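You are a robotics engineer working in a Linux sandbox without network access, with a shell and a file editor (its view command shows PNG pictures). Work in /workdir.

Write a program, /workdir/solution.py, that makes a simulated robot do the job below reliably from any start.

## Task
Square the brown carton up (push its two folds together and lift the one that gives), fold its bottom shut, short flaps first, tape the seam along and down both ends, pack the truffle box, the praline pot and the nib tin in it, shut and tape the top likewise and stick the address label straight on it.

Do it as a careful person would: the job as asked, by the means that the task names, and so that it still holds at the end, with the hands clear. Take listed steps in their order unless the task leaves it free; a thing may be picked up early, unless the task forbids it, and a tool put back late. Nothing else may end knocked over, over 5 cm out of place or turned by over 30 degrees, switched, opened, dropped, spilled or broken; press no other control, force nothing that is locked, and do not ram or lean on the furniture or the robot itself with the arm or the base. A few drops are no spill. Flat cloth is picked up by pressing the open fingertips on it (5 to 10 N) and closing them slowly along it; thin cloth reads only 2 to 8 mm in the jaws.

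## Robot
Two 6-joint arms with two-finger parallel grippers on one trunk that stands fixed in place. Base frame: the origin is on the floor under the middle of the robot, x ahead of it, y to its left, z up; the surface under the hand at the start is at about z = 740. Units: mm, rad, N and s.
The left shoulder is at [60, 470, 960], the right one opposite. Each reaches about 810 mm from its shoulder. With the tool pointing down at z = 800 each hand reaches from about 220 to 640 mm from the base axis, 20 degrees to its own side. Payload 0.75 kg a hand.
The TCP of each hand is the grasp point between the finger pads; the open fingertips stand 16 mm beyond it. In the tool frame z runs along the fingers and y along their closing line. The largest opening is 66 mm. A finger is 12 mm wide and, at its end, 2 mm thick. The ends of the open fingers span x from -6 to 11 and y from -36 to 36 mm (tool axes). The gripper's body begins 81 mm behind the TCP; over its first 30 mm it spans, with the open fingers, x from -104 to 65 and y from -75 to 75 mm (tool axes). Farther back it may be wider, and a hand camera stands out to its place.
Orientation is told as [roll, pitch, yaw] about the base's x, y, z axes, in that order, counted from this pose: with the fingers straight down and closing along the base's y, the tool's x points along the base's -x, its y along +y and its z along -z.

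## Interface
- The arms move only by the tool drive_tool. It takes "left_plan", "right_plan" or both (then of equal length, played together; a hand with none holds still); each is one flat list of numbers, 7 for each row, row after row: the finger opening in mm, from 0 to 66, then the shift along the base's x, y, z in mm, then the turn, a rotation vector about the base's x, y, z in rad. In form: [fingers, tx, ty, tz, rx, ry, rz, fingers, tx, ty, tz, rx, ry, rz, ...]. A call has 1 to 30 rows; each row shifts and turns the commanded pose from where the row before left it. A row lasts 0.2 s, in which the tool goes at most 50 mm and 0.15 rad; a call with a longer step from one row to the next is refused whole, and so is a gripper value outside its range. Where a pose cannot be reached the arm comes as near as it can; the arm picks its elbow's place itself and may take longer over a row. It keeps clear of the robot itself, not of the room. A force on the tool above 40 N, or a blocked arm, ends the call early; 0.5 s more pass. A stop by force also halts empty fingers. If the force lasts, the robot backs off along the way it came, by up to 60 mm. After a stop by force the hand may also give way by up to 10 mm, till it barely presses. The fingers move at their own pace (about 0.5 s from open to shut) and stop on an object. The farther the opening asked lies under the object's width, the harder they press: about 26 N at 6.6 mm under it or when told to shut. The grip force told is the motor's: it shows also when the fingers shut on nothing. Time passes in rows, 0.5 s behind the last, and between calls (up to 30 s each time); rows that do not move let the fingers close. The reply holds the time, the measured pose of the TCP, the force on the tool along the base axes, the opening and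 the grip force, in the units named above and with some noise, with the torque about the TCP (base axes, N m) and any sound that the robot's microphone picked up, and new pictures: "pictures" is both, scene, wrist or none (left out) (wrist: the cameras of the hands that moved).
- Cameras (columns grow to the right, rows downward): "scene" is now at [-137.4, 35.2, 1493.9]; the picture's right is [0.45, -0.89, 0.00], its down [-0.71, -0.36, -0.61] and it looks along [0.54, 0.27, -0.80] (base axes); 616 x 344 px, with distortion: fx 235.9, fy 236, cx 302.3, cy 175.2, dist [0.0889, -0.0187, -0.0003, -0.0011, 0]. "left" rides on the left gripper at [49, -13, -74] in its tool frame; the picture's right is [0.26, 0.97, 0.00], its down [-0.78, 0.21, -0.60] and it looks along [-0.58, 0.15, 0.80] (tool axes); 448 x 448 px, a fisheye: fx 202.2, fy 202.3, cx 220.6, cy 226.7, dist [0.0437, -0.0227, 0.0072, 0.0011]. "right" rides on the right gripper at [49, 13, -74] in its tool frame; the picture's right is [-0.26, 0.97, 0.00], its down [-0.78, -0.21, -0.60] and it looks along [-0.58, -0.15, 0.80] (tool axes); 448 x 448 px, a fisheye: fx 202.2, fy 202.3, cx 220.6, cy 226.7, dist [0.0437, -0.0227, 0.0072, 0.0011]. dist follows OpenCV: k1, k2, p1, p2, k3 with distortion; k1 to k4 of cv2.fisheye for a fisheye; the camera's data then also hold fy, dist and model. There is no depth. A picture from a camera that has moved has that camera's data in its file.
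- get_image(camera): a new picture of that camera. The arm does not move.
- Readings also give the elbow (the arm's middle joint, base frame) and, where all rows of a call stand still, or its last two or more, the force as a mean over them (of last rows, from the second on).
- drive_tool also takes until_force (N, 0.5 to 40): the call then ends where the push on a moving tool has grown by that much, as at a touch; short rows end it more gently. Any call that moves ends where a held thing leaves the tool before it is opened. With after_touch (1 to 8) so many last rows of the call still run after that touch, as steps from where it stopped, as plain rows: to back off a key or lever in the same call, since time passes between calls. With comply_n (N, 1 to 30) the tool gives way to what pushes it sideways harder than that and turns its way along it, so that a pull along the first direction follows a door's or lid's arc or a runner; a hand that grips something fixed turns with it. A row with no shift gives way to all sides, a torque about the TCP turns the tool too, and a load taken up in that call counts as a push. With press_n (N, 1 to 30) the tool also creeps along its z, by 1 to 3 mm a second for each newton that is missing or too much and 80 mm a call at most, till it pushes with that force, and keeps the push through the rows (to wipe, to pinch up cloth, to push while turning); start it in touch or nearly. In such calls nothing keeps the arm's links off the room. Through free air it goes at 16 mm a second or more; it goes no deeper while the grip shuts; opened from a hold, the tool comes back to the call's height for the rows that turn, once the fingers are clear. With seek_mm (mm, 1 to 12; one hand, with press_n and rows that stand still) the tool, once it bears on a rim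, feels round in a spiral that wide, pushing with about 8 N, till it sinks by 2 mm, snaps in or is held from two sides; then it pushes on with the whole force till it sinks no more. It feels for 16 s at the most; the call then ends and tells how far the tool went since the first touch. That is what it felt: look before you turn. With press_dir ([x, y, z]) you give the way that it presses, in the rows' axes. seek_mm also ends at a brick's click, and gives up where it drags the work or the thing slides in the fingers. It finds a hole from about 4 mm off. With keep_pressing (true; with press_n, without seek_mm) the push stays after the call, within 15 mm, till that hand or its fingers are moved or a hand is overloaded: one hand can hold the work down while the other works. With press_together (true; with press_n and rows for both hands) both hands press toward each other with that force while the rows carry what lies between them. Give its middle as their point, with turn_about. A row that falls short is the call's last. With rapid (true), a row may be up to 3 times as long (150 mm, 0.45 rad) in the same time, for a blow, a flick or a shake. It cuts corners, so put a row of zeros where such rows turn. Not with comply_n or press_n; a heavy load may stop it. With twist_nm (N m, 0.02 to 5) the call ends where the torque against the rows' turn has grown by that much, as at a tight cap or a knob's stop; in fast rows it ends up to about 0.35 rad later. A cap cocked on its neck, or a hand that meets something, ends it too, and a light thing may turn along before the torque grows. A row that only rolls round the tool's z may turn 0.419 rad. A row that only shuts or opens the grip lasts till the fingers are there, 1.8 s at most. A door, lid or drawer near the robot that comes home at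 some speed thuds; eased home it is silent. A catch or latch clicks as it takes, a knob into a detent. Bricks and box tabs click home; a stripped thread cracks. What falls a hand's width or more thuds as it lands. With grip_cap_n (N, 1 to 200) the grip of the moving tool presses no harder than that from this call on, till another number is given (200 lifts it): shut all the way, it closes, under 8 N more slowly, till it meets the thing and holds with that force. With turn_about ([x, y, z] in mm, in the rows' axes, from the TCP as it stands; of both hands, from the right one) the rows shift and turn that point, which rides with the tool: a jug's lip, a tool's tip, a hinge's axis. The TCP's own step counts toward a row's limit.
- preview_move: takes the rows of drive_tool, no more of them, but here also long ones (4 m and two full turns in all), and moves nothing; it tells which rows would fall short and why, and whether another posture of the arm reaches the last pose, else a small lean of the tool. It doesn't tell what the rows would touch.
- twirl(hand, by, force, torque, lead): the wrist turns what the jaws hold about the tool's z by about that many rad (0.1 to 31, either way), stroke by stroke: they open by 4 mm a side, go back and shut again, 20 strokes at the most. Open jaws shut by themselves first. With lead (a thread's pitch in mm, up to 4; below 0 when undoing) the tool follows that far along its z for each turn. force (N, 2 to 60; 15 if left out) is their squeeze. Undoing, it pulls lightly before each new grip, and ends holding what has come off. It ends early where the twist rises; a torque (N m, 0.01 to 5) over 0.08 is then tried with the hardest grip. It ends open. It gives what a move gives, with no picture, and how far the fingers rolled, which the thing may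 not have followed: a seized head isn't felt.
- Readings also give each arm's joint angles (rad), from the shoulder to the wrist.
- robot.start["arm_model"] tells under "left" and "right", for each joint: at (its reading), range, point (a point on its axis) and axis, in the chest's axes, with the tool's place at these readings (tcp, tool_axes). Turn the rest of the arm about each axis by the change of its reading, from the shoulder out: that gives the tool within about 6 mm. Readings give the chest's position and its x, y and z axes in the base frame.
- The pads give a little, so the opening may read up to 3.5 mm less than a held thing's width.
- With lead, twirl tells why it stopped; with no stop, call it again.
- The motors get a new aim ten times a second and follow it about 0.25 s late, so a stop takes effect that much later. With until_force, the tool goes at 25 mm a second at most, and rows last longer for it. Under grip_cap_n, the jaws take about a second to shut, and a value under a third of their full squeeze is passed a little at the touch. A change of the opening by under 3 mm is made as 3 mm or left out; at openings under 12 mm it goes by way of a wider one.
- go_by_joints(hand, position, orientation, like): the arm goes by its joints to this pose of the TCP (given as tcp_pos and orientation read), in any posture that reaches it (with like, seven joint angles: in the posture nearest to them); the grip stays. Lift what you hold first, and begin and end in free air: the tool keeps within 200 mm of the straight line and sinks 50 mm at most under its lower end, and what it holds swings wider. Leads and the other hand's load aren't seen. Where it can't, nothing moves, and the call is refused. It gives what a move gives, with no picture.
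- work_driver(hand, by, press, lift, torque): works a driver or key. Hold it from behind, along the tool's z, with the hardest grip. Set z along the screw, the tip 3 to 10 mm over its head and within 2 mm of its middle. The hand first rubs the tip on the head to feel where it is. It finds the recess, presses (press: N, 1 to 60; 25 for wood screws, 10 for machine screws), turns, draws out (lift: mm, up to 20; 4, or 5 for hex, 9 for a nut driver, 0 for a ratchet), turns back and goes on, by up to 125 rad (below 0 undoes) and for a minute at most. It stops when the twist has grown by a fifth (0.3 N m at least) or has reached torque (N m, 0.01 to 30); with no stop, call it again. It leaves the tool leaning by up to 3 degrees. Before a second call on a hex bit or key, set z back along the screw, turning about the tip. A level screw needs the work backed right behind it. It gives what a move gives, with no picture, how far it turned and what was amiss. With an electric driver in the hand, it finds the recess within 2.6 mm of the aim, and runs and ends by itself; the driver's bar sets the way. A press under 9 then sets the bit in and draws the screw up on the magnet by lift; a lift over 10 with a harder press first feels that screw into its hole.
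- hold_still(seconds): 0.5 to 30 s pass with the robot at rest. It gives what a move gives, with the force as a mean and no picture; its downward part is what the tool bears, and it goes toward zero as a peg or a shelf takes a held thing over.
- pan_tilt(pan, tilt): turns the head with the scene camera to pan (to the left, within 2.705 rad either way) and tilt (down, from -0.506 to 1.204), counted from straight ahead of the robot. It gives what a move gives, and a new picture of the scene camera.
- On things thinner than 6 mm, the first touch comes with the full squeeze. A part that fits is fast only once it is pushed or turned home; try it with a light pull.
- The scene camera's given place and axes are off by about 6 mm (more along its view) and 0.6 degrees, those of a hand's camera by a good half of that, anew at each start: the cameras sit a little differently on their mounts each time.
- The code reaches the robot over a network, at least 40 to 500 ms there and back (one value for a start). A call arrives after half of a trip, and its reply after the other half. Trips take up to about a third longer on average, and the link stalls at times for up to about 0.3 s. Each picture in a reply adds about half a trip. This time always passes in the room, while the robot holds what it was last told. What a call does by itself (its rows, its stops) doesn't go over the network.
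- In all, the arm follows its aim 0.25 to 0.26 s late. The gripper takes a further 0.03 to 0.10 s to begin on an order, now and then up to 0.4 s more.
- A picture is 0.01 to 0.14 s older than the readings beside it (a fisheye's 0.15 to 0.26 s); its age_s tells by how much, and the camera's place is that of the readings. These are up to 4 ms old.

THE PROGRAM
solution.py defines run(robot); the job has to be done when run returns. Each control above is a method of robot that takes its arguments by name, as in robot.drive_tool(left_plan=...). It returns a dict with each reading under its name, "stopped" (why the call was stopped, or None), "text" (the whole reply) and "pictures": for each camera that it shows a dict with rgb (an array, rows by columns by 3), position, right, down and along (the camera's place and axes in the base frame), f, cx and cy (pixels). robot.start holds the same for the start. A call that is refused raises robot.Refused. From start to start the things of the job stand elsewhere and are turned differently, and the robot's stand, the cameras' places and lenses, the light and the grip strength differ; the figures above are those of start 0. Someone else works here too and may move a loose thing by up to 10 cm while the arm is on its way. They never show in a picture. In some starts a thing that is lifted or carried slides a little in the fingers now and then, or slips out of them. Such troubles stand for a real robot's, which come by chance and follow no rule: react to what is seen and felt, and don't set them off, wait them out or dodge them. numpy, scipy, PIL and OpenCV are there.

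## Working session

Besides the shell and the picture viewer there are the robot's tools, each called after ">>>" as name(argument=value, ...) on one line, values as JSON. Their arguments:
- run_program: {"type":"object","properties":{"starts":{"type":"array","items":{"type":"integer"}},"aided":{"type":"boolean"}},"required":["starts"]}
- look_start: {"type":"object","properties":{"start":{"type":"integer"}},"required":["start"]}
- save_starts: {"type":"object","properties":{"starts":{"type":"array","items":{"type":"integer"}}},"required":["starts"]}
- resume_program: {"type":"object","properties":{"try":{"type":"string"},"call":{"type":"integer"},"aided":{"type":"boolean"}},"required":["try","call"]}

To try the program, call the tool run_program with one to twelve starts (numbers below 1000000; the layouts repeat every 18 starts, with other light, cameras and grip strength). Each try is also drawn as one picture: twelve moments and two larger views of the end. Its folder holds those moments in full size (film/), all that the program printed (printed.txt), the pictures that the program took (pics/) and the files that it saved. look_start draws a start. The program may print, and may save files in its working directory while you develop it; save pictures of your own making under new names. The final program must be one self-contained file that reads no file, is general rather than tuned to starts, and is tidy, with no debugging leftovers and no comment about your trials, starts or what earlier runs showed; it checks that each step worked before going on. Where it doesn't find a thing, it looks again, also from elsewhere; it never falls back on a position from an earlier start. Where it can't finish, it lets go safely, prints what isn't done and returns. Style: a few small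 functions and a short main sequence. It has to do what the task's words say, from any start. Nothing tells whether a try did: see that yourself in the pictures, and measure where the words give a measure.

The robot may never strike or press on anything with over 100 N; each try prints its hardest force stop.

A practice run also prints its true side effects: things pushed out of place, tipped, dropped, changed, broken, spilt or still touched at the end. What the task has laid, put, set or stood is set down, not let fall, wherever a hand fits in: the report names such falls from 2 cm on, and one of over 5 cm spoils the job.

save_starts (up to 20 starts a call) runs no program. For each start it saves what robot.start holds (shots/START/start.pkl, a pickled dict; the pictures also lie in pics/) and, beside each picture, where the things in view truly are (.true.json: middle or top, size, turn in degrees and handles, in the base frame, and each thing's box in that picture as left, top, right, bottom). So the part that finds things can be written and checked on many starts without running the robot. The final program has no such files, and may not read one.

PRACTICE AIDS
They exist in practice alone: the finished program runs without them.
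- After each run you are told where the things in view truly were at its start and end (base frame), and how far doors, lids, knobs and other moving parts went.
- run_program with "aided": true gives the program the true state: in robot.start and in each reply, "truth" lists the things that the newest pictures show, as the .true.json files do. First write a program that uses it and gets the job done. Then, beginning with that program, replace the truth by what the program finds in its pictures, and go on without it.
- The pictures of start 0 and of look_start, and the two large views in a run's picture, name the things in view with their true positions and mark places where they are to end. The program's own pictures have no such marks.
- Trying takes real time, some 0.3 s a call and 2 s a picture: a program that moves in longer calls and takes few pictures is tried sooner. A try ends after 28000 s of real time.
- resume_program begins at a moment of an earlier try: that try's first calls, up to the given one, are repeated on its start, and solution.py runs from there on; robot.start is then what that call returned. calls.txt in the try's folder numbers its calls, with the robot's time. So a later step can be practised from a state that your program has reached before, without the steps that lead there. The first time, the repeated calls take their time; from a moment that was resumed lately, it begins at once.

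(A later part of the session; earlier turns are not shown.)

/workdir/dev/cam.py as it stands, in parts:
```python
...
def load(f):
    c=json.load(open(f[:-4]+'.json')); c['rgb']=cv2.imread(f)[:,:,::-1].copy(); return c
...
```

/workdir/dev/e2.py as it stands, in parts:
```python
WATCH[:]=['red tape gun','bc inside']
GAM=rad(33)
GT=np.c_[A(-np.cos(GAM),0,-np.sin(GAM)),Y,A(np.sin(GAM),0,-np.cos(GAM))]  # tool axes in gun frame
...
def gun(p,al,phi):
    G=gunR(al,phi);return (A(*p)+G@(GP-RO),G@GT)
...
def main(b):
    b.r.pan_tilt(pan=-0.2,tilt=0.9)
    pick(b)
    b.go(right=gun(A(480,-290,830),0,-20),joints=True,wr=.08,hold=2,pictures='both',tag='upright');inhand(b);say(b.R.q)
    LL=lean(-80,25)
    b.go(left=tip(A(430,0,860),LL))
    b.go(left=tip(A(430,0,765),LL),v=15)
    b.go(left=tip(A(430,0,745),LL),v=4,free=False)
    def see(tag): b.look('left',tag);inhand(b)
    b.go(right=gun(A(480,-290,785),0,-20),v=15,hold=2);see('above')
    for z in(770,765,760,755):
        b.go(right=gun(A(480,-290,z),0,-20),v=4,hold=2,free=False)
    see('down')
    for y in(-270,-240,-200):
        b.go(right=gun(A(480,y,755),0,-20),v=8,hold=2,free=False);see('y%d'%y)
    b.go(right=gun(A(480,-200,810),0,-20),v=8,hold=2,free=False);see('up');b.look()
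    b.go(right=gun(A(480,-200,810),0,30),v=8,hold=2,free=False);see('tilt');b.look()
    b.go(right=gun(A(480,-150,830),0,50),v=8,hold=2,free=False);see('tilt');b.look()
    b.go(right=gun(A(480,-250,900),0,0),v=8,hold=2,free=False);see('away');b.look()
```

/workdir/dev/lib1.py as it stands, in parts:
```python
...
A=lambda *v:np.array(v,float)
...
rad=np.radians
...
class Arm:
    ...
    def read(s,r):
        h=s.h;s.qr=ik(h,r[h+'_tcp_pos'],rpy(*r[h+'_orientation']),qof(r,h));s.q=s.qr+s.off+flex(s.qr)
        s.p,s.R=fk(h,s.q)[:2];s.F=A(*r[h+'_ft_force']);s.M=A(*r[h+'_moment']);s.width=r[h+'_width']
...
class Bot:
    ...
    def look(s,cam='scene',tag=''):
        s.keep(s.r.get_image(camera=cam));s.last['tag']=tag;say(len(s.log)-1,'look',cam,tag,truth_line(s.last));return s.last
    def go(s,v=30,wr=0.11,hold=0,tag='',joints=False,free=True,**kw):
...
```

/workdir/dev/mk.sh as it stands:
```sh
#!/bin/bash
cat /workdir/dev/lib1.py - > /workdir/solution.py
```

View /tmp/m.png

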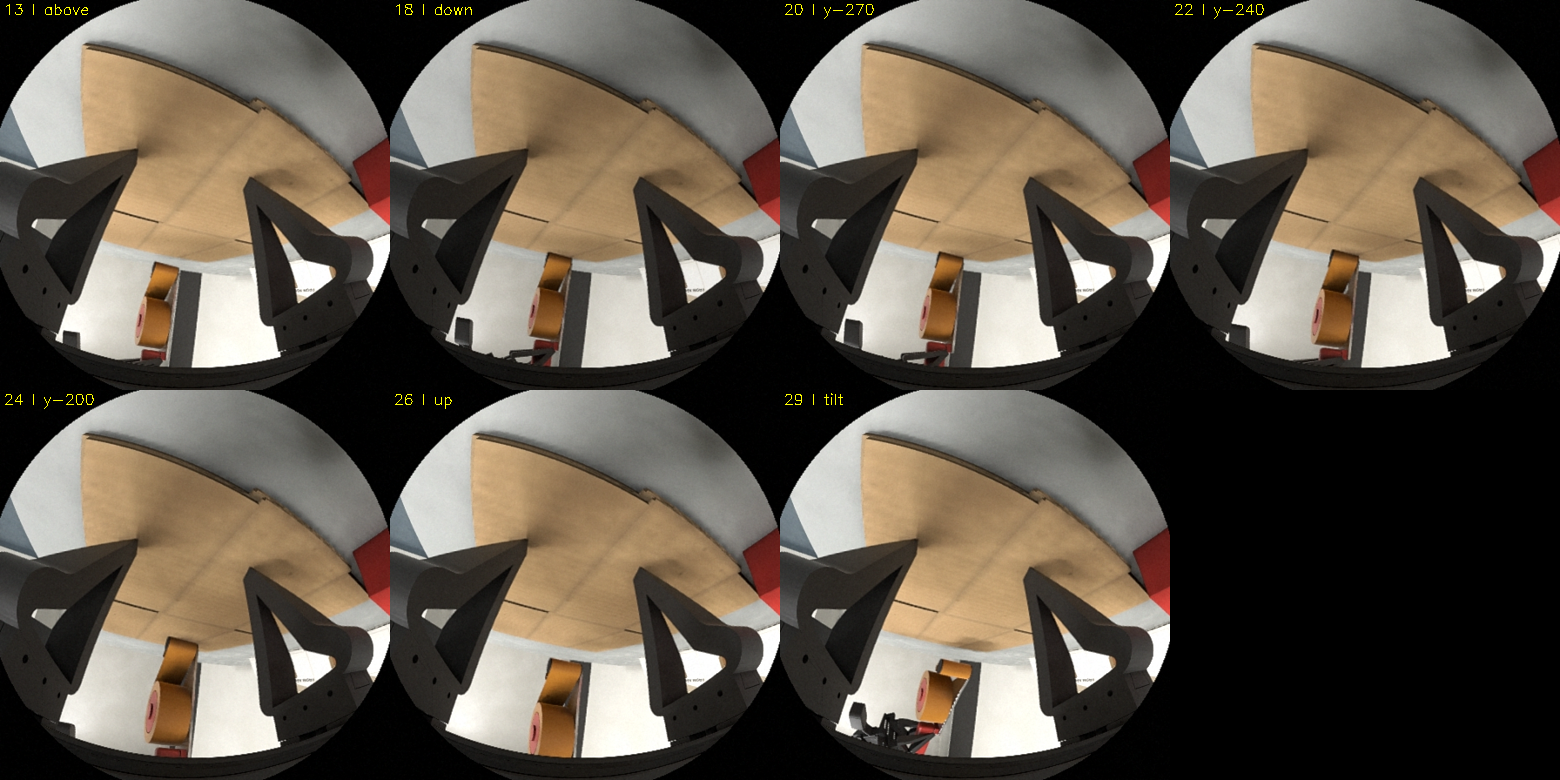

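View /workdir/runs/011_start0/film.png

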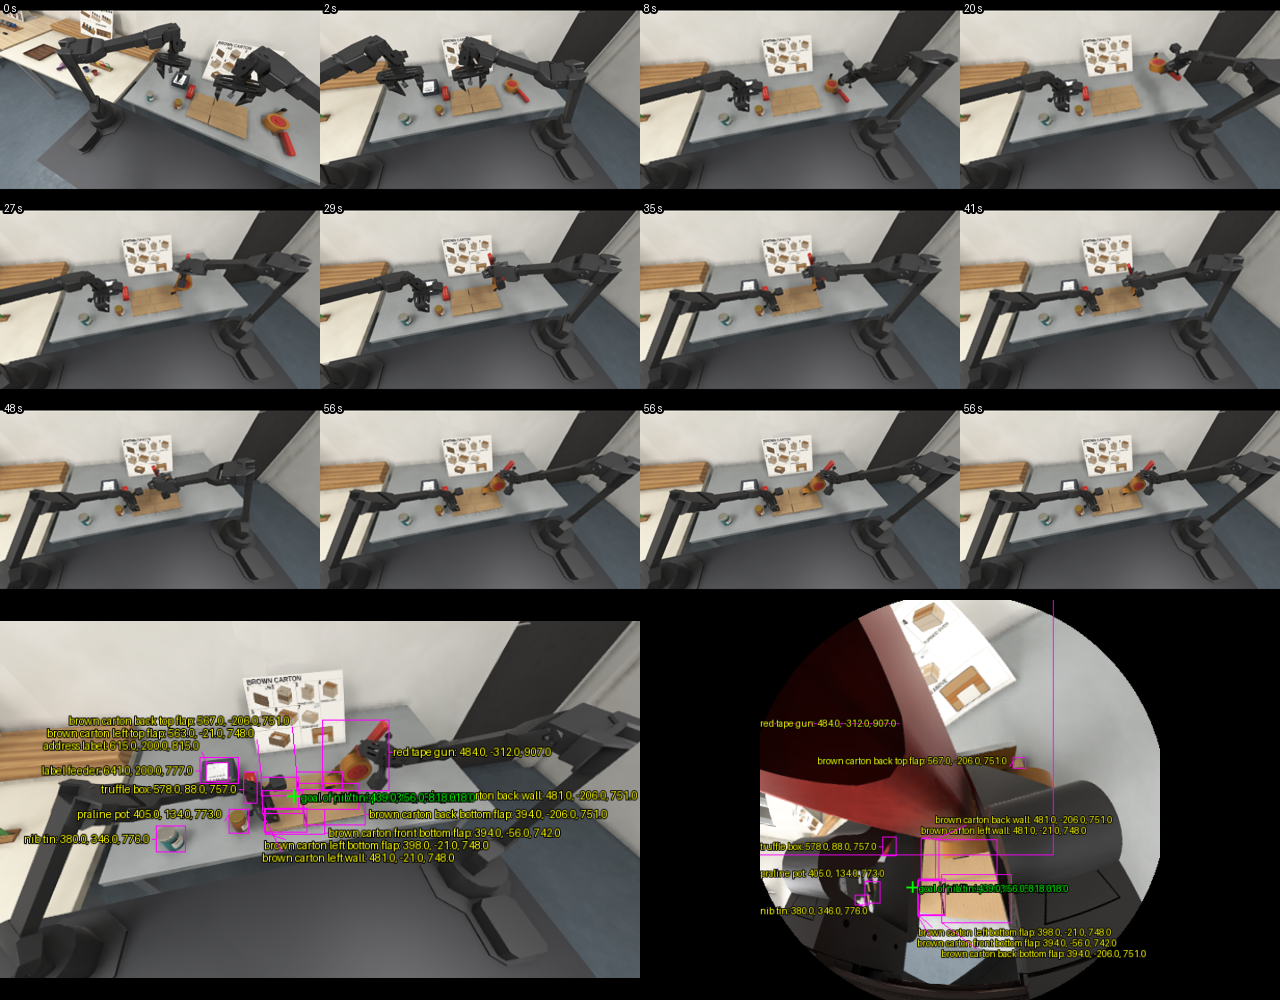

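```bash
cd /workdir; cat > /tmp/z.py <<'E'
import pickle,cv2,numpy as np,glob
L=pickle.load(open(sorted(glob.glob('runs/*'))[-1]+'/log.pkl','rb'))
ims=[]
for i in (13,18,24,26,29):
    im=L[i]['pictures']['left']['rgb'][::-1,::-1,::-1][10:210,170:330]
    ims.append(cv2.resize(im,None,fx=2,fy=2,interpolation=cv2.INTER_CUBIC))
a=np.hstack(ims)
b=[cv2.resize(L[i]['pictures']['scene']['rgb'][100:260,240:400,::-1],None,fx=5,fy=5,interpolation=cv2.INTER_CUBIC) for i in(27,30)]
cv2.imwrite('/tmp/m.png',np.vstack([a,np.hstack(b)]))
for i in (18,22): print(L[i]['text']); 
print([t for t in L[24]['truth'] if 'gun' in t['name']])
print(L[23]['text'])
E
python3 /tmp/z.py
```

```text
taken
taken
[{'name': 'red tape gun', 'centre': [489.0, -198.0, 915.0], 'size': [307.0, 125.0, 58.0], 'yaw': -76.0, 'tilt': 94, 'foot_top_z': [748.0, 1083.0], 'handles': [[480.0, -146.0, 995.0]]}]
time_s: 48.1
left_tcp_pos: [426.2, 12.4, 764.1]
left_orientation: [0.0, -0.414, -1.452]
left_ft_force: [-2.7, 3.0, 9.3]
left_mean force: [-2.46, 3.12, 9.05]
left_moment: [0.05, 0.31, -0.15]
left_width: 66.0
left_finger_force: 0.0
left_joint angles: [0.813, 0.866, 0.0, 1.276, 0.382, 0.698, -0.895]
left_elbow: [243.0, 276.1, 1108.9]
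right_tcp_pos: [484.9, -180.0, 939.3]
right_orientation: [0.518, 0.883, -2.752]
right_ft_force: [-3.7, -5.7, 4.4]
right_mean force: [-3.33, -5.61, 5.25]
right_moment: [-0.29, 0.05, 0.11]
right_width: 21.8
right_finger_force: 26.0
right_joint angles: [0.899, 0.4, 0.0, 1.749, -1.225, 0.941, -1.625]
right_elbow: [166.9, -336.1, 1213.3]
right joints allow a turn about the tool's z of: [4.538, -1.396]
chest position: [-0.1, -0.0, 960.0]
chest axes: [[1.0, 0.0, 0.0002], [0.0, 1.0, -0.0001], [-0.0002, 0.0001, 1.0]]
head pan, tilt: [-0.201, 0.902]
```

View /tmp/m.png

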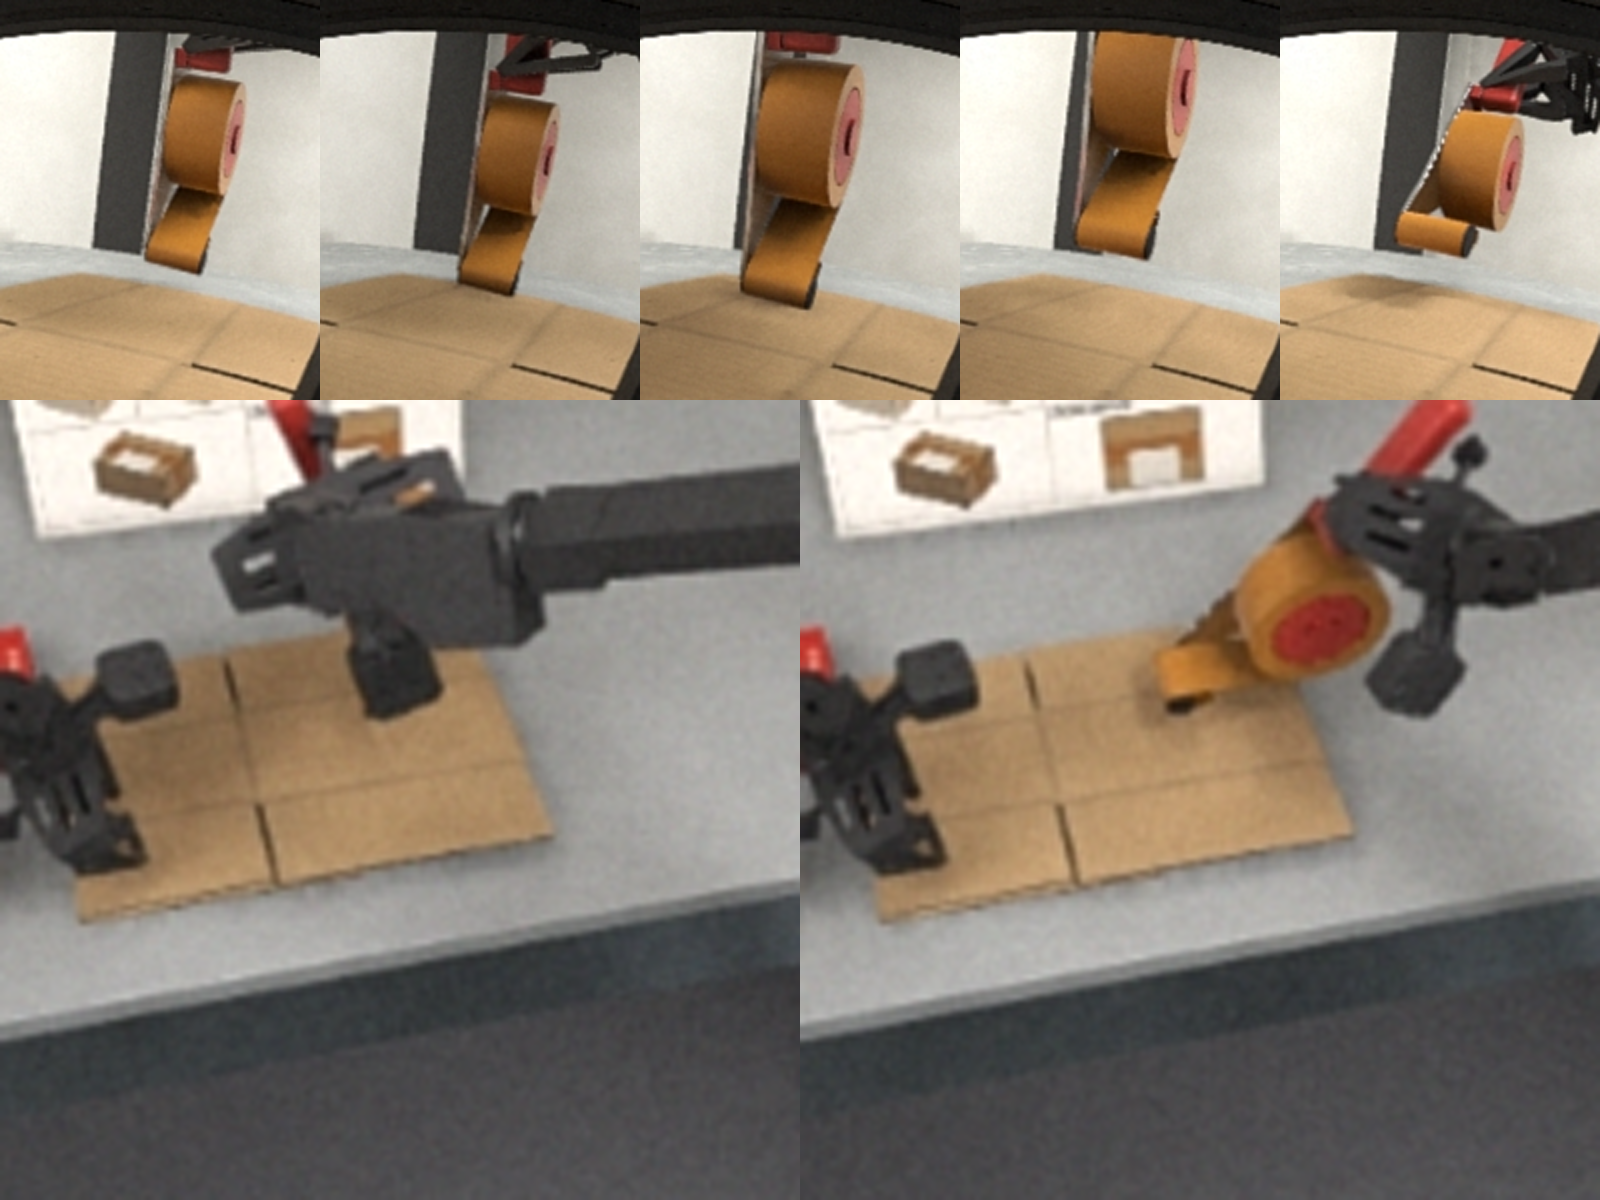

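```bash
cd /workdir
python3 - <<'E'
s=open('dev/e2.py').read()
s=s.replace("GAM=rad(33)","GAM=rad(37.5)")
i=s.index("    b.go(right=gun(A(480,-290,785)")
s=s[:i]+'''    for phi,x,y0,y1,dz in((-20,480,-290,-230,14),(0,480,-290,-230,10),(-45,480,-290,-230,10),(-10,480,-230,-290,10)):
        b.go(right=gun(A(x,y0,790),0,phi),v=15,hold=2)
        b.go(right=gun(A(x,y0,772),0,phi),v=8,hold=2)
        b.go(right=gun(A(x,y0,765-dz),0,phi),v=3,hold=4,free=False);see('down%d'%phi)
        b.go(right=gun(A(x,y1,765-dz),0,phi),v=5,hold=2,free=False);see('run')
        b.go(right=gun(A(x,y1,800),0,phi),v=8,hold=2,free=False);see('up')
    b.look()
'''
open('dev/e3.py','w').write(s)
E
dev/mk.sh < dev/e3.py
```

```text
(no output)
```

>>> run_program(starts=[0], aided=true)

```text
start 0: the program ran to its end; ended at 87 s after 46 calls; force stops 1, the hardest at 40 N; side effects: order gun is still touched; picture: runs/012_start0/film.png
truly, at the start (base frame, mm): truffle box middle [578.0, 88.0, 757.0], turned 3.0 degrees; brown carton inside top [438.0, -55.0, 818.0], turned -90.0 degrees; praline pot middle [405.0, 134.0, 773.0], turned 6.0 degrees; nib tin middle [380.0, 346.0, 776.0], turned 5.0 degrees; address label middle [615.0, 200.0, 815.0], turned -90.0 degrees; brown carton left bottom flap middle [398.0, -20.0, 748.0], turned to 0.0 degrees (shut 90.0, open 0.0); brown carton front bottom flap middle [394.0, -55.0, 742.0], turned to 0.0 degrees (shut 90.0, open 0.0); brown carton back bottom flap middle [394.0, -205.0, 751.0], turned to 0.0 degrees (shut 90.0, open 0.0); brown carton left wall middle [480.0, -20.0, 748.0], turned to 2.0 degrees (shut 90.0, open 0.0); brown carton back wall middle [480.0, -205.0, 751.0], turned to 178.0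 degrees (shut 90.0, open 0.0); brown carton left top flap middle [562.0, -20.0, 748.0], turned to 0.0 degrees (shut 90.0, open 0.0); brown carton front top flap middle [566.0, -55.0, 742.0], turned to 0.0 degrees (shut 90.0, open 0.0)
truly, at the end (base frame, mm): brown carton middle [489.0, -54.0, 742.0], turned -93.0 degrees; truffle box middle [578.0, 88.0, 757.0], turned 3.0 degrees; brown carton inside top [446.0, -52.0, 819.0], turned -93.0 degrees; praline pot middle [405.0, 134.0, 773.0], turned 6.0 degrees; nib tin middle [380.0, 346.0, 776.0], turned 5.0 degrees; address label middle [615.0, 200.0, 815.0], turned -90.0 degrees; brown carton left bottom flap middle [408.0, -15.0, 748.0], turned to 0.4 degrees (shut 90.0, open 0.0); brown carton left wall middle [490.0, -19.0, 748.0], turned to 2.0 degrees (shut 90.0, open 0.0); red tape gun middle [481.0, -312.0, 954.0], turned -102.0 degrees; brown carton front bottom flap middle [402.0, -50.0, 742.0], turned to -0.0 degrees (shut 90.0, open 0.0); brown carton left top flap middle [573.0, -23.0, 748.0], turned to 0.0 degrees (shut 90.0, open 0.0); brown carton front top flap middle [575.0, -58.0, 742.0], turned to 0.0 degrees (shut 90.0, open 0.0); brown carton back bottom flap middle [395.0, -200.0, 751.0], turned to 0.0 degrees (shut 90.0, open 0.0); brown carton back wall middle [481.0, -204.0, 751.0], turned to 178.0 degrees (shut 90.0, open 0.0); brown carton back top flap middle [568.0, -208.0, 751.0], turned to 0.0 degrees (shut 90.0, open 0.0); label feeder middle [641.0, 200.0, 777.0], turned -90.0 degrees
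truly, parts that move: brown carton left bottom flap turns from 90 (shut) to 0 (open) degrees: 0 at the start, 0 to 0.4 on the way, 0.4 at the end; brown carton front bottom flap turns from 90 (shut) to 0 (open) degrees: 0 at the start, 0 to 0 on the way, -0 at the end; brown carton back bottom flap turns from 90 (shut) to 0 (open) degrees: 0 at the start, 0 to 0 on the way, 0 at the end; brown carton left wall turns from 90 (shut) to 0 (open) degrees: 2 at the start, 2 to 2 on the way, 2 at the end; brown carton back wall turns from 90 (shut) to 0 (open) degrees: 178 at the start, 178 to 178 on the way, 178 at the end; brown carton left top flap turns from 90 (shut) to 0 (open) degrees: 0 at the start, 0 to 0 on the way, 0 at the end; brown carton front top flap turns from 90 (shut) to 0 (open) degrees: 0 at the start, 0 to 0 on the way, 0 at the end; brown carton back top flap turns from 90 (shut) to 0 (open) degrees: 0 at the start, 0 to 0 on the way, 0 at the end
```

```bash
cd /workdir; cut -c1-110 $(ls -d runs/*|tail -1)/log.txt | grep -v taken | tail -52; cat > dev/zl.py <<'E'
import pickle,cv2,numpy as np,glob,sys
L=pickle.load(open(sorted(glob.glob('/workdir/runs/*'))[-1]+'/log.pkl','rb'))
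ims=[]
for i,r in enumerate(L):
    if i>8 and 'left' in (r.get('pictures') or {}):
        im=cv2.resize(r['pictures']['left']['rgb'][::-1,::-1,::-1][60:200,200:330],None,fx=2,fy=2,interpolation=cv2.INTER_CUBIC)
        cv2.putText(im,'%d %s'%(i,r.get('tag','')),(3,14),0,.5,(0,0,255),1);ims.append(im)
while len(ims)%6: ims.append(ims[0]*0)
cv2.imwrite('/tmp/m.png',np.vstack([np.hstack(ims[i:i+6]) for i in range(0,len(ims),6)]))
E
python3 dev/zl.py
```

```text
9 upright t31  R [ 485 -258 1016] e[-0.3  0.3 -1.3] 1.6d F[-5 -5 -4] w21.8 | bw=178 lbf=0 btf=0 bbf=0 fbf=0 lw
    gun c in tool [-35.15  13.28  23.47] expect [-38.74  17.    23.43] gam 39.2 yaw 0.3 M [0.37 0.05 0.08]
[ 0.76  0.12  1.86 -1.08  0.9  -1.93]
10  t33  L [428   9 873] e[-1.3  2.1 -1.3] 0.5d F[-6  7  2] w66.0 | 
11  t35  L [430   4 779] e[ 1.5 -2.3 -0.7] 0.2d F[ 1 -2  2] w66.0 | 
12  t37  L [429   7 764] e[ 0.3 -0.1  4.3] 0.4d F[-4  4  8] w66.0 | 
13  t38  R [ 486 -258  978] e[0.8 0.2 0.9] 0.5d F[ 1  0 -1] w21.8 | 
14  t40  R [ 485 -257  958] e[-0.4  0.7 -1.2] 0.5d F[-1 -2 -1] w21.8 | 
15  t42  R [ 489 -255  948] e[ 3.6  2.9 10.5] 2.0d F[1 1 8] w21.8 | 
16 look left down-20 lbf=0 lw=2 fbf=-0 ltf=0 ftf=0 bw=178 btf=0 bbf=0 red tape gun [ 486 -282  915] y-85 t91 b
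    gun c in tool [-34.58  13.18  21.51] expect [-38.74  17.    23.43] gam 37.5 yaw 0.2 M [-0.09  0.15 -0.09]
17  t46  R [ 490 -201  947] e[ 4.7 -2.4  9.4] 2.1d F[-3 -6  4] w21.8 | 
18 look left run lbf=0 lw=2 fbf=-0 ltf=0 ftf=0 bw=178 btf=0 bbf=0 red tape gun [ 487 -228  915] y-89 t90 bc in
    gun c in tool [-34.    13.56  21.43] expect [-38.74  17.    23.43] gam 36.8 yaw 0.6 M [-0.25 -0.12  0.13]
19  t48  R [ 484 -199  984] e[-0.9 -0.3 -2.9] 0.5d F[ 2  2 -9] w21.8 | 
20 look left up lbf=0 lw=2 fbf=-0 ltf=0 ftf=0 bbf=0 bw=178 btf=0 red tape gun [ 480 -225  950] y-93 t89 bc ins
    gun c in tool [-34.86  13.27  22.03] expect [-38.74  17.    23.43] gam 37.4 yaw 0.9 M [ 0.27 -0.1   0.16]
21  t51  R [ 486 -323  979] e[1. 1. 3.] 0.5d F[ 7  3 -6] w21.8 | 
22  t53  R [ 484 -324  957] e[-0.5  0.  -1.5] 0.3d F[ 0  0 -2] w21.8 | 
23  t55  R [ 488 -324  947] e[ 3.1 -0.1  5.8] 0.8d F[-1  1  4] w21.8 | 
24 look left down0 lbf=0 lw=2 fbf=-0 ltf=0 ftf=0 bbf=0 bw=178 btf=0 red tape gun [ 484 -336  906] y76 t90 bc i
    gun c in tool [-35.5   12.02  21.46] expect [-38.74  17.    23.43] gam 36.8 yaw 0.1 M [ 0.16  0.11 -0.16]
25  t59  R [ 489 -265  948] e[ 4.2 -1.3  6.2] 0.9d F[-4 -4  1] w21.8 | 
26 look left run lbf=0 lw=2 fbf=-0 ltf=0 ftf=0 bw=178 btf=0 bbf=0 red tape gun [ 485 -278  906] y125 t90 bc in
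    gun c in tool [-35.74  13.    21.78] expect [-38.74  17.    23.43] gam 36.4 yaw 0.4 M [ 0.22 -0.04  0.16]
27  t61  R [ 485 -265  988] e[ 0.1 -1.3  1. ] 0.5d F[ 2  2 -9] w21.8 | 
28 look left up lbf=0 lw=2 fbf=-0 ltf=0 ftf=0 bbf=0 bw=178 btf=0 red tape gun [ 481 -278  945] y-154 t89 bc in
    gun c in tool [-36.23  12.47  22.74] expect [-38.74  17.    23.43] gam 37.0 yaw 0.2 M [-0.02 -0.04 -0.05]
29  t64  R [ 484 -183  943] e[-0.8 -0.5 -2.9] 0.7d F[-4 -6 -2] w21.8 | 
30  t65  R [ 484 -183  927] e[-0.9 -0.8 -1.4] 0.4d F[-2 -1 -1] w21.8 | 
31  t68  R [ 487 -181  915] e[1.6 1.3 4.4] 2.2d F[-4 -4  3] w21.8 | 
32 look left down-45 lbf=0 lw=2 fbf=-0 ltf=0 ftf=0 bw=178 btf=0 bbf=0 red tape gun [ 484 -219  898] y-90 t89 b
    gun c in tool [-33.48  13.49  21.33] expect [-38.74  17.    23.43] gam 37.0 yaw -0.0 M [-0.13  0.08  0.04]
33  t71  R [ 499 -143  915] e[ 13.7 -20.7   4.6] 2.8d F[ -5 -17   2] w21.8 | 
34 look left run lbf=0 lw=2 fbf=-0 ltf=0 ftf=0 bw=178 btf=0 bbf=0 red tape gun [ 494 -181  898] y-93 t89 bc in
    gun c in tool [-33.64  13.37  21.66] expect [-38.74  17.    23.43] gam 36.9 yaw 0.3 M [0.58 0.29 0.93]
35  t74  R [ 497 -143  924] e[ 12.1 -21.2 -31.6] 5.8d F[ 11   5 -19] w21.8 | 
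36 look left up lbf=0 lw=2 fbf=-0 ltf=0 ftf=0 bw=178 btf=0 bbf=0 red tape gun [ 492 -182  909] y-95 t87 bc ins
    gun c in tool [-33.24  13.13  21.76] expect [-38.74  17.    23.43] gam 37.0 yaw 0.0 M [-0.09 -0.32  0.46]
   >> stopped in row 3 (right hand): the force on the tool passed its limit at 40 N (the readings are from aft
37  t75  R [ 492 -145  907] e[  7.4  86.2 -72.5] 39.0d F[-3 -5 -2] w22.1 | 
38  t78  R [ 489 -225  972] e[ 4.2  6.  10.7] 2.0d F[ 6  6 -6] w21.8 | 
39  t81  R [ 486 -230  951] e[0.9 1.1 6.4] 1.2d F[0 0 2] w21.8 | 
40 look left down-10 lbf=0 lw=2 fbf=-0 ltf=0 ftf=0 bw=178 btf=0 bbf=0 red tape gun [ 481 -250  913] y-99 t89 b
    gun c in tool [-35.3   13.9   20.58] expect [-38.74  17.    23.43] gam 35.9 yaw 1.1 M [ 0.11  0.1  -0.16]
41  t84  R [ 486 -291  951] e[1.1 0.4 6.1] 1.2d F[ 6  4 -5] w21.8 | 
42 look left run lbf=0 lw=2 fbf=-0 ltf=0 ftf=0 bw=178 bbf=0 btf=0 red tape gun [ 481 -310  912] y-100 t88 bc i
    gun c in tool [-35.9   13.13  20.89] expect [-38.74  17.    23.43] gam 35.4 yaw 0.4 M [ 0.17 -0.01 -0.16]
43  t86  R [ 486 -294  992] e[ 1.3 -2.4  2.7] 1.4d F[  1   1 -10] w21.8 | 
44 look left up lbf=0 lw=2 fbf=-0 ltf=0 ftf=0 bbf=0 bw=178 btf=0 red tape gun [ 481 -312  954] y-102 t88 bc in
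    gun c in tool [-35.39  12.37  20.74] expect [-38.74  17.    23.43] gam 35.8 yaw -0.1 M [ 0.17 -0.06  0.16]
45 look scene  lbf=0 lw=2 fbf=-0 ltf=0 ftf=0 bbf=0 bw=178 btf=0 red tape gun [ 481 -312  954] y-102 t88 bc ins
```

View /tmp/m.png

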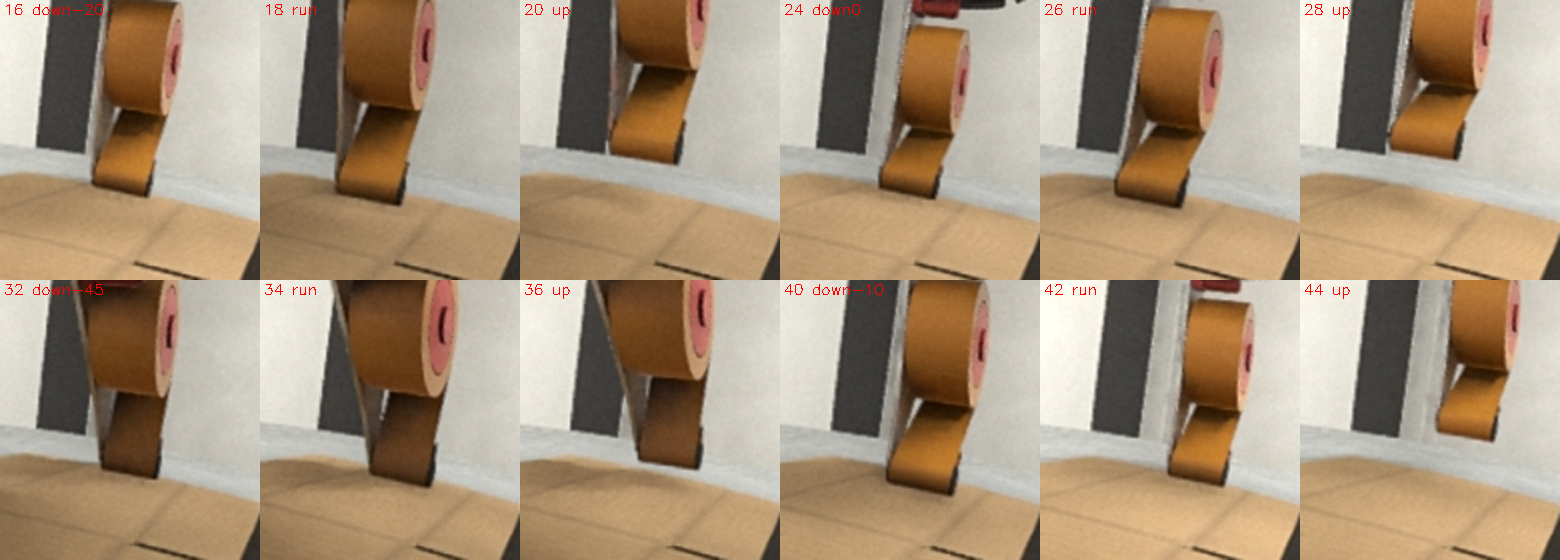

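```bash
cd /workdir
ls shots/0 shots/0/*; cat dev/cam.py; cat dev/tc.py; python3 - <<'E'
import json,glob
f=glob.glob('/workdir/shots/0/pics/*scene*.true.json')[0]
d=json.load(open(f))
for t in (d if isinstance(d,list) else d['things']): print(t)
E
```

```text
shots/0/start.pkl

shots/0:
pics
start.pkl

shots/0/pics:
000_left.json
000_left.png
000_left.true.json
000_right.json
000_right.png
000_right.true.json
000_scene.json
000_scene.png
000_scene.true.json
import numpy as np,cv2,json
def load(f):
    c=json.load(open(f[:-4]+'.json')); c['rgb']=cv2.imread(f)[:,:,::-1].copy(); return c
def axes(c): return np.c_[c['right'],c['down'],c['along']]
def proj_cam(c,P):
    d=np.array(c['dist'],float)
    if c['model']=='fisheye':
        r=np.hypot(P[...,0],P[...,1])+1e-9;t=np.arctan2(r,P[...,2]);t2=t*t
        k=t*(1+t2*(d[0]+t2*(d[1]+t2*(d[2]+t2*d[3]))))/r
        x,y=P[...,0]*k,P[...,1]*k
    else:
        a,b=P[...,0]/P[...,2],P[...,1]/P[...,2];r2=a*a+b*b;k=1+r2*(d[0]+r2*(d[1]+r2*d[4]))
        x=a*k+2*d[2]*a*b+d[3]*(r2+2*a*a);y=b*k+d[2]*(r2+2*b*b)+2*d[3]*a*b
    return np.stack([c['f']*x+c['cx'],c['fy']*y+c['cy']],-1)
def proj(c,P): return proj_cam(c,(np.array(P,float)-c['position'])@axes(c))
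def ray_cam(c,uv):
    uv=np.array(uv,float);d=np.array(c['dist'],float)
    x,y=(uv[...,0]-c['cx'])/c['f'],(uv[...,1]-c['cy'])/c['fy']
    if c['model']=='fisheye':
        r=np.hypot(x,y)+1e-9;t=r.copy()
        for _ in range(10): t2=t*t;t=r/(1+t2*(d[0]+t2*(d[1]+t2*(d[2]+t2*d[3]))))
        return np.stack([np.sin(t)*x/r,np.sin(t)*y/r,np.cos(t)],-1)
    a,b=x.copy(),y.copy()
    for _ in range(20):
        r2=a*a+b*b;k=1+r2*(d[0]+r2*(d[1]+r2*d[4]))
        a,b=(x-2*d[2]*a*b-d[3]*(r2+2*a*a))/k,(y-d[2]*(r2+2*b*b)-2*d[3]*a*b)/k
    v=np.stack([a,b,np.ones_like(a)],-1);return v/np.linalg.norm(v,axis=-1,keepdims=True)
def ray(c,uv): return ray_cam(c,uv)@axes(c).T
def onz(c,uv,z):
    v=ray(c,uv);p=np.array(c['position']);return p+v*((z-p[2])/v[...,2])[...,None]
def rect(c,o,u,v,W,H,s=1.):
    i,j=np.meshgrid((np.arange(int(W*s))/s-W/2),(np.arange(int(H*s))/s-H/2))
    m=proj(c,np.array(o,float)+i[...,None]*np.array(u,float)+j[...,None]*np.array(v,float)).astype(np.float32)
    return cv2.remap(c['rgb'],m[...,0],m[...,1],cv2.INTER_CUBIC)
import sys; sys.path.insert(0,'/workdir/dev')
from lib1 import *
from cam import *
import glob
MOUNT={'right':(rad(A(-.08,-.01,-.08)),A(-2.67,5.05,2.48)),'left':(rad(A(.43,-.05,-.05)),A(1.98,2.14,-5.29))}
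def toolcam(r,h):
    c=dict(r['pictures'][h]);p0,Ra=A(*r[h+'_tcp_pos']),rpy(*r[h+'_orientation'])
    c['position']=Ra.T@(c['position']-p0)+MOUNT[h][1];c['right'],c['down'],c['along']=(rv(MOUNT[h][0])@Ra.T@axes(c)).T;return c
def truecam(r,h):
    if h=='scene': return r['pictures'][h]
    c=toolcam(r,h);q=ik(h,r[h+'_tcp_pos'],rpy(*r[h+'_orientation']),qof(r,h));p,R=fk(h,q+CAL0[h]+flex(q))[:2]
    c['position']=p+R@c['position'];c['right'],c['down'],c['along']=(R@axes(c)).T;return c
def log(n): return pickle.load(open(sorted(glob.glob('/workdir/runs/%s*'%n))[-1]+'/log.pkl','rb'))
def grid(im,W,H,s,step=20):
    im=np.ascontiguousarray(im)
    for a in range(-1000,1000,step):
        i=int((a+W/2)*s);j=int((H/2-a)*s)
        for b in range(-1000,1000,step): cv2.circle(im,(i,int((H/2-b)*s)),1,(0,255,0),-1)
        if a%(2*step)==0: cv2.putText(im,str(a),(i-10,10),0,.35,(0,0,255));cv2.putText(im,str(a),(0,j+3),0,.35,(0,0,255))
    return im
{'name': 'truffle box', 'centre': [578.0, 88.0, 757.0], 'size': [130.0, 45.0, 34.0], 'yaw': 3.0, 'tilt': 0, 'foot_top_z': [740.0, 774.0], 'box': [357, 142, 377, 172]}
{'name': 'brown carton inside', 'top': [438.0, -55.0, 818.0], 'size': [208.0, 138.0], 'yaw': -90.0}
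{'name': 'praline pot', 'centre': [405.0, 134.0, 773.0], 'size': [54.0, 54.0, 67.0], 'yaw': 6.0, 'tilt': 0, 'foot_top_z': [740.0, 807.0], 'box': [334, 170, 351, 191]}
{'name': 'nib tin', 'centre': [380.0, 346.0, 776.0], 'size': [56.0, 56.0, 72.0], 'yaw': 5.0, 'tilt': 0, 'foot_top_z': [740.0, 812.0], 'box': [281, 153, 296, 176]}
{'name': 'address label', 'centre': [615.0, 200.0, 815.0], 'size': [76.0, 114.0, 0.0], 'yaw': -90.0, 'tilt': 0, 'foot_top_z': [814.0, 816.0], 'box': [333, 121, 360, 144]}
{'name': 'brown carton left bottom flap', 'centre': [398.0, -20.0, 748.0], 'handles': [[368.0, -44.0, 749.0]], 'moves': 'turns', 'axis': [0.0, -1.0, 0.03], 'pivot': [436.0, -20.0, 748.0], 'now': 0.0, 'shut_open': [90.0, 0.0], 'box': [358, 186, 404, 218]}
{'name': 'brown carton front bottom flap', 'centre': [394.0, -55.0, 742.0], 'handles': [[364.0, -19.0, 742.0]], 'moves': 'turns', 'axis': [0.0, 1.0, 0.0], 'pivot': [432.0, -55.0, 742.0], 'now': 0.0, 'shut_open': [90.0, 0.0], 'box': [358, 202, 420, 229]}
{'name': 'brown carton back bottom flap', 'centre': [394.0, -205.0, 751.0], 'handles': [[364.0, -241.0, 751.0]], 'moves': 'turns', 'axis': [0.0, -1.0, 0.0], 'pivot': [432.0, -205.0, 751.0], 'now': 0.0, 'shut_open': [90.0, 0.0], 'box': [400, 202, 475, 248]}
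{'name': 'brown carton left wall', 'centre': [480.0, -20.0, 748.0], 'moves': 'turns', 'axis': [-1.0, 0.0, 0.0], 'pivot': [480.0, -95.0, 749.0], 'now': 2.0, 'shut_open': [90.0, 0.0], 'box': [363, 170, 410, 201]}
{'name': 'brown carton back wall', 'centre': [480.0, -205.0, 751.0], 'moves': 'turns', 'axis': [-1.0, 0.0, 0.0], 'pivot': [480.0, -315.0, 749.0], 'now': 178.0, 'shut_open': [90.0, 0.0], 'box': [404, 182, 478, 229]}
{'name': 'brown carton left top flap', 'centre': [562.0, -20.0, 748.0], 'handles': [[592.0, -20.0, 748.0]], 'moves': 'turns', 'axis': [0.0, 1.0, -0.03], 'pivot': [524.0, -20.0, 748.0], 'now': 0.0, 'shut_open': [90.0, 0.0], 'box': [371, 157, 413, 182]}
{'name': 'brown carton front top flap', 'centre': [566.0, -55.0, 742.0], 'handles': [[596.0, -55.0, 742.0]], 'moves': 'turns', 'axis': [0.0, -1.0, 0.0], 'pivot': [528.0, -55.0, 742.0], 'now': 0.0, 'shut_open': [90.0, 0.0], 'box': [409, 170, 414, 182]}
```

```bash
cd /workdir; cat > dev/layouts.py <<'E'
import json,glob,numpy as np,cv2,pickle
ims=[]
for s in range(18):
    T={}
    for f in glob.glob('/workdir/shots/%d/pics/*.true.json'%s):
        d=json.load(open(f))
        for t in (d if isinstance(d,list) else d['things']): T[t['name']]=t
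    im=np.full((230,400,3),255,np.uint8);P=lambda p:(int(190-p[1]*.3),int(280-p[0]*.3))
    for v in range(-600,900,100):
        cv2.line(im,P((v,-700)),P((v,700)),(200,200,200) if v!=400 else (255,150,150));cv2.line(im,P((0,v)),P((1000,v)),(225,225,225) if v else (255,150,150))
    def box(c,yaw,a,b,col):
        u=np.array([np.cos(np.radians(yaw)),np.sin(np.radians(yaw))]);v=np.array([-u[1],u[0]])
        cv2.polylines(im,[np.array([P(np.array(c[:2])+i*u*a/2+j*v*b/2) for i,j in((1,1),(1,-1),(-1,-1),(-1,1))])],True,col,2)
    for n,col in(('truffle box',(0,0,255)),('praline pot',(0,160,255)),('nib tin',(160,160,0)),('address label',(0,0,0)),('red tape gun',(0,0,150)),('label feeder',(99,99,99))):
        if n in T: t=T[n];box(t['centre'],t['yaw'],*t['size'][:2],col)
    t=T['brown carton inside'];y=np.radians(t['yaw']);u=np.array([np.cos(y),np.sin(y)]);v=np.array([-u[1],u[0]])
    c=np.array(t['top'][:2])+v*42+u*75;box(c,t['yaw'],370,246,(50,100,150))
    cv2.putText(im,str(s),(3,14),0,.5,(0,0,0));ims.append(im)
    print(s,c.round(),t['yaw']+90,t['size'],[ (T[n]['centre'][:2],T[n]['yaw']) for n in('red tape gun',) if n in T],sorted(set(T)-{n for n in T if 'brown' in n}-{'truffle box','praline pot','nib tin','address label','red tape gun'}))
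ims+=[ims[0]*0]*2
cv2.imwrite('/tmp/m.png',np.vstack([np.hstack(ims[i:i+4]) for i in range(0,20,4)]))
E
python3 dev/layouts.py; cat runs/009*/log.txt | cut -c1-230
```

```text
0 [ 480. -130.] 0.0 [208.0, 138.0] [] []
1 [ 480. -130.] 0.0 [208.0, 138.0] [] ['label feeder']
2 [ 512. -187.] 1.0 [208.0, 138.0] [] ['label feeder']
3 [ 464. -162.] 21.0 [208.0, 138.0] [] ['label feeder']
4 [ 384. -223.] 12.0 [208.0, 138.0] [] ['label feeder']
5 [ 507. -128.] 0.0 [208.0, 138.0] [] ['label feeder']
6 [ 425. -179.] 24.0 [208.0, 138.0] [] ['label feeder']
7 [ 455. -180.] -6.0 [208.0, 138.0] [] ['label feeder']
8 [ 490. -181.] -11.0 [208.0, 138.0] [] []
9 [ 490. -141.] 8.0 [208.0, 138.0] [] ['label feeder']
10 [ 430. -180.] 0.0 [208.0, 138.0] [] ['label feeder']
11 [ 450. -144.] -10.0 [208.0, 138.0] [] ['label feeder']
12 [ 432. -110.] -3.0 [208.0, 138.0] [] ['label feeder']
13 [ 389. -107.] -25.0 [208.0, 138.0] [] ['label feeder']
14 [ 501. -212.] -16.0 [208.0, 138.0] [([481.0, -527.0], 8.0)] ['label feeder']
15 [ 430. -180.] 0.0 [208.0, 138.0] [] ['label feeder']
16 [ 480. -130.] 0.0 [208.0, 138.0] [] ['label feeder']
17 [ 480. -130.] 0.0 [208.0, 138.0] [] ['label feeder']
1 over t5  L [331 149 948] e[ 0.5 -1.5 -2.2] 0.5d F[0 0 1] w66.0 R [ 461 -180  827] e[ 1.1  0.1 -2.5] 0.5d F[0 0 2] w66.0 | 
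2  t7  R [ 459 -180  772] e[-0.8 -0.1 -2.9] 0.2d F[0 0 3] w66.0 | 
3  t9  R [ 459 -180  769] e[-0.7  0.   4.8] 0.6d F[-7 -4 12] w65.5 | 
4 drag t11  R [ 355 -189  768] e[5.2 1.3 4.4] 0.9d F[ 6  4 -1] w66.0 | 
5  t12  R [ 351 -190  852] e[ 0.8 -0.3  2.2] 0.4d F[ 0  0 -5] w66.0 | bw=178 bbf=0 btf=0 fbf=0 lw=2 lbf=0 ftf=0 ltf=0 bc inside [339 -63 818] y-91 t
{'name': 'brown carton back wall', 'centre': [379.0, -214.0, 751.0], 'moves': 'turns', 'axis': [-1.0, 0.02, 0.0], 'pivot': [377.0, -324.0, 749.0], 'now': 178.0, 'shut_open': [90.0, 0.0]}
6 near t18  L [383  64 853] e[-1.   1.9 -2.5] 0.4d F[-6  6  1] w66.0 R [ 377 -352  804] e[ 0.   0.4 -0.2] 0.6d F[ 6  0 -4] w66.0 | 
7  t21  L [383  62 769] e[-1.1 -0.4 -2.1] 0.3d F[0 1 3] w66.0 R [ 374 -348  766] e[-2.4 -1.1 -2.9] 0.6d F[-3 -1  3] w66.0 | 
8  t23  L [383  62 758] e[-1.1 -0.4 -0.1] 0.3d F[0 0 2] w66.0 R [ 378 -347  759] e[ 1.2 -0.1  0.5] 0.4d F[-4 -1  3] w66.0 | 
9 squeeze t25  L [386  53 758] e[1.8 0.6 0.2] 0.3d F[-6  7  1] w66.0 R [ 379 -332  759] e[ 2.   0.4 -0. ] 0.5d F[ 0 -2  2] w66.0 | lw=2 rw=2 ltf=0 lbf=0 rtf=-0 rbf=-0 bw=178 ftf=0 fbf=0 btf=0 bc [380 -58 742] y-90 t0 bc inside [33
10 a5 t26  L [385  53 758] e[ 1.5  1.3 -1.9] 0.6d F[ 1 -1 -4] w66.0 R [ 380 -331  764] e[ 3.3 -0.8  1.1] 0.9d F[ 4  0 -4] w66.0 | lw=2 rw=2 lbf=0 ltf=0 rtf=-0 rbf=-0 bw=178 fbf=0 ftf=0 btf=0 bc [381 -57 742] y-90 t0 bc inside [339
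11 a10 t27  L [387  53 758] e[ 3.7  2.  -1.8] 0.7d F[ 7 -8 -4] w66.0 R [ 378 -331  775] e[ 1.2 -1.2  0. ] 0.5d F[ 2 -1 -6] w66.0 | lw=2 rw=2 ltf=0 lbf=0 rbf=-0 bw=178 rtf=-0 ftf=0 fbf=0 bbf=0 bc [381 -57 746] y-90 t2 bc inside [33
12 a20 t28  L [388  52 756] e[ 4.5  5.1 -4. ] 0.9d F[ 7 -6 -4] w66.0 R [ 379 -330  801] e[ 2.4 -2.3  0.7] 0.9d F[ 2 -2 -5] w66.0 | lw=2 rw=2 ltf=0 lbf=0 rbf=-0 bw=178 rtf=-0 ftf=0 fbf=0 bbf=0 bc [382 -59 753] y-90 t6 bc inside [34
13 a35 t30  L [394  47 755] e[10.6 11.5 -4.2] 1.3d F[ 6  1 -2] w66.0 R [ 382 -332  835] e[ 5.2 -7.5  1.1] 1.5d F[ 0 -6 -4] w66.0 | lw=2 rw=2 ltf=0 lbf=0 rbf=-0 bw=178 rtf=-0 ftf=0 fbf=0 bbf=0 bc [388 -65 764] y-90 t11 bc inside [3
14 a50 t32  L [404  35 756] e[20.5 17.3 -1.4] 1.5d F[0 8 5] w66.0 R [ 384 -334  865] e[  7.1 -14.9   2.6] 2.1d F[ 1 -8 -3] w66.0 | lw=20 rw=20 ltf=0 rbf=-0 lbf=0 bw=160 rtf=-0 bbf=0 ftf=0 fbf=0 bc [397 -80 761] y-91 t9 bc inside [
15 a70 t34  L [399  -5 755] e[16.4  8.9  1.9] 1.8d F[2 4 4] w65.8 R [ 382 -314  892] e[ 4.6 -3.4  4.4] 1.3d F[ 0 -2 -3] w66.0 | lw=66 rw=66 rbf=0 ltf=0 lbf=0 bw=114 rtf=-0 bbf=0 ftf=1 fbf=0 bc [ 395 -125  745] y-90 t2 bc inside [ 
16 a90 t36  L [404 -40 755] e[22.6 13.7  1.4] 2.4d F[-5 14  8] w65.8 R [ 383 -304  906] e[ 5.7 -3.2  9. ] 2.0d F[ 0 -3  3] w66.0 | lw=85 rw=85 rbf=0 ltf=0 lbf=0 bw=95 bbf=0 rtf=-0 ftf=1 fbf=0 bc [ 402 -160  746] y-89 t2 bc inside 
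17 a100 t37  L [407 -59 755] e[25.3 14.6  1.5] 2.8d F[-6 15  9] w65.8 R [ 384 -292  906] e[ 6.6  3.5 11.8] 2.3d F[-3 -2 15] w66.0 | lw=97 rw=97 ltf=0 rbf=1 lbf=0 bw=83 bbf=0 rtf=-0 ftf=1 fbf=0 bc [ 404 -180  746] y-89 t2 bc inside
18 off t38  R [ 379 -356  899] e[ 2.5 -0.1  4.8] 1.0d F[ 6  0 -3] w66.0 | lw=74 rw=74 rbf=0 ltf=0 lbf=0 bw=106 bbf=0 rtf=-0 ftf=1 fbf=0 bc [ 402 -185  745] y-88 t2 bc inside [ 360 -188  822] y-88 t
   >> taken
19 look scene  lw=75 rw=75 rbf=0 ltf=0 lbf=0 bw=105 bbf=0 rtf=-0 ftf=1 fbf=0 bc [ 399 -187  745] y-88 t2 bc inside [ 357 -191  822] y-88 t
```

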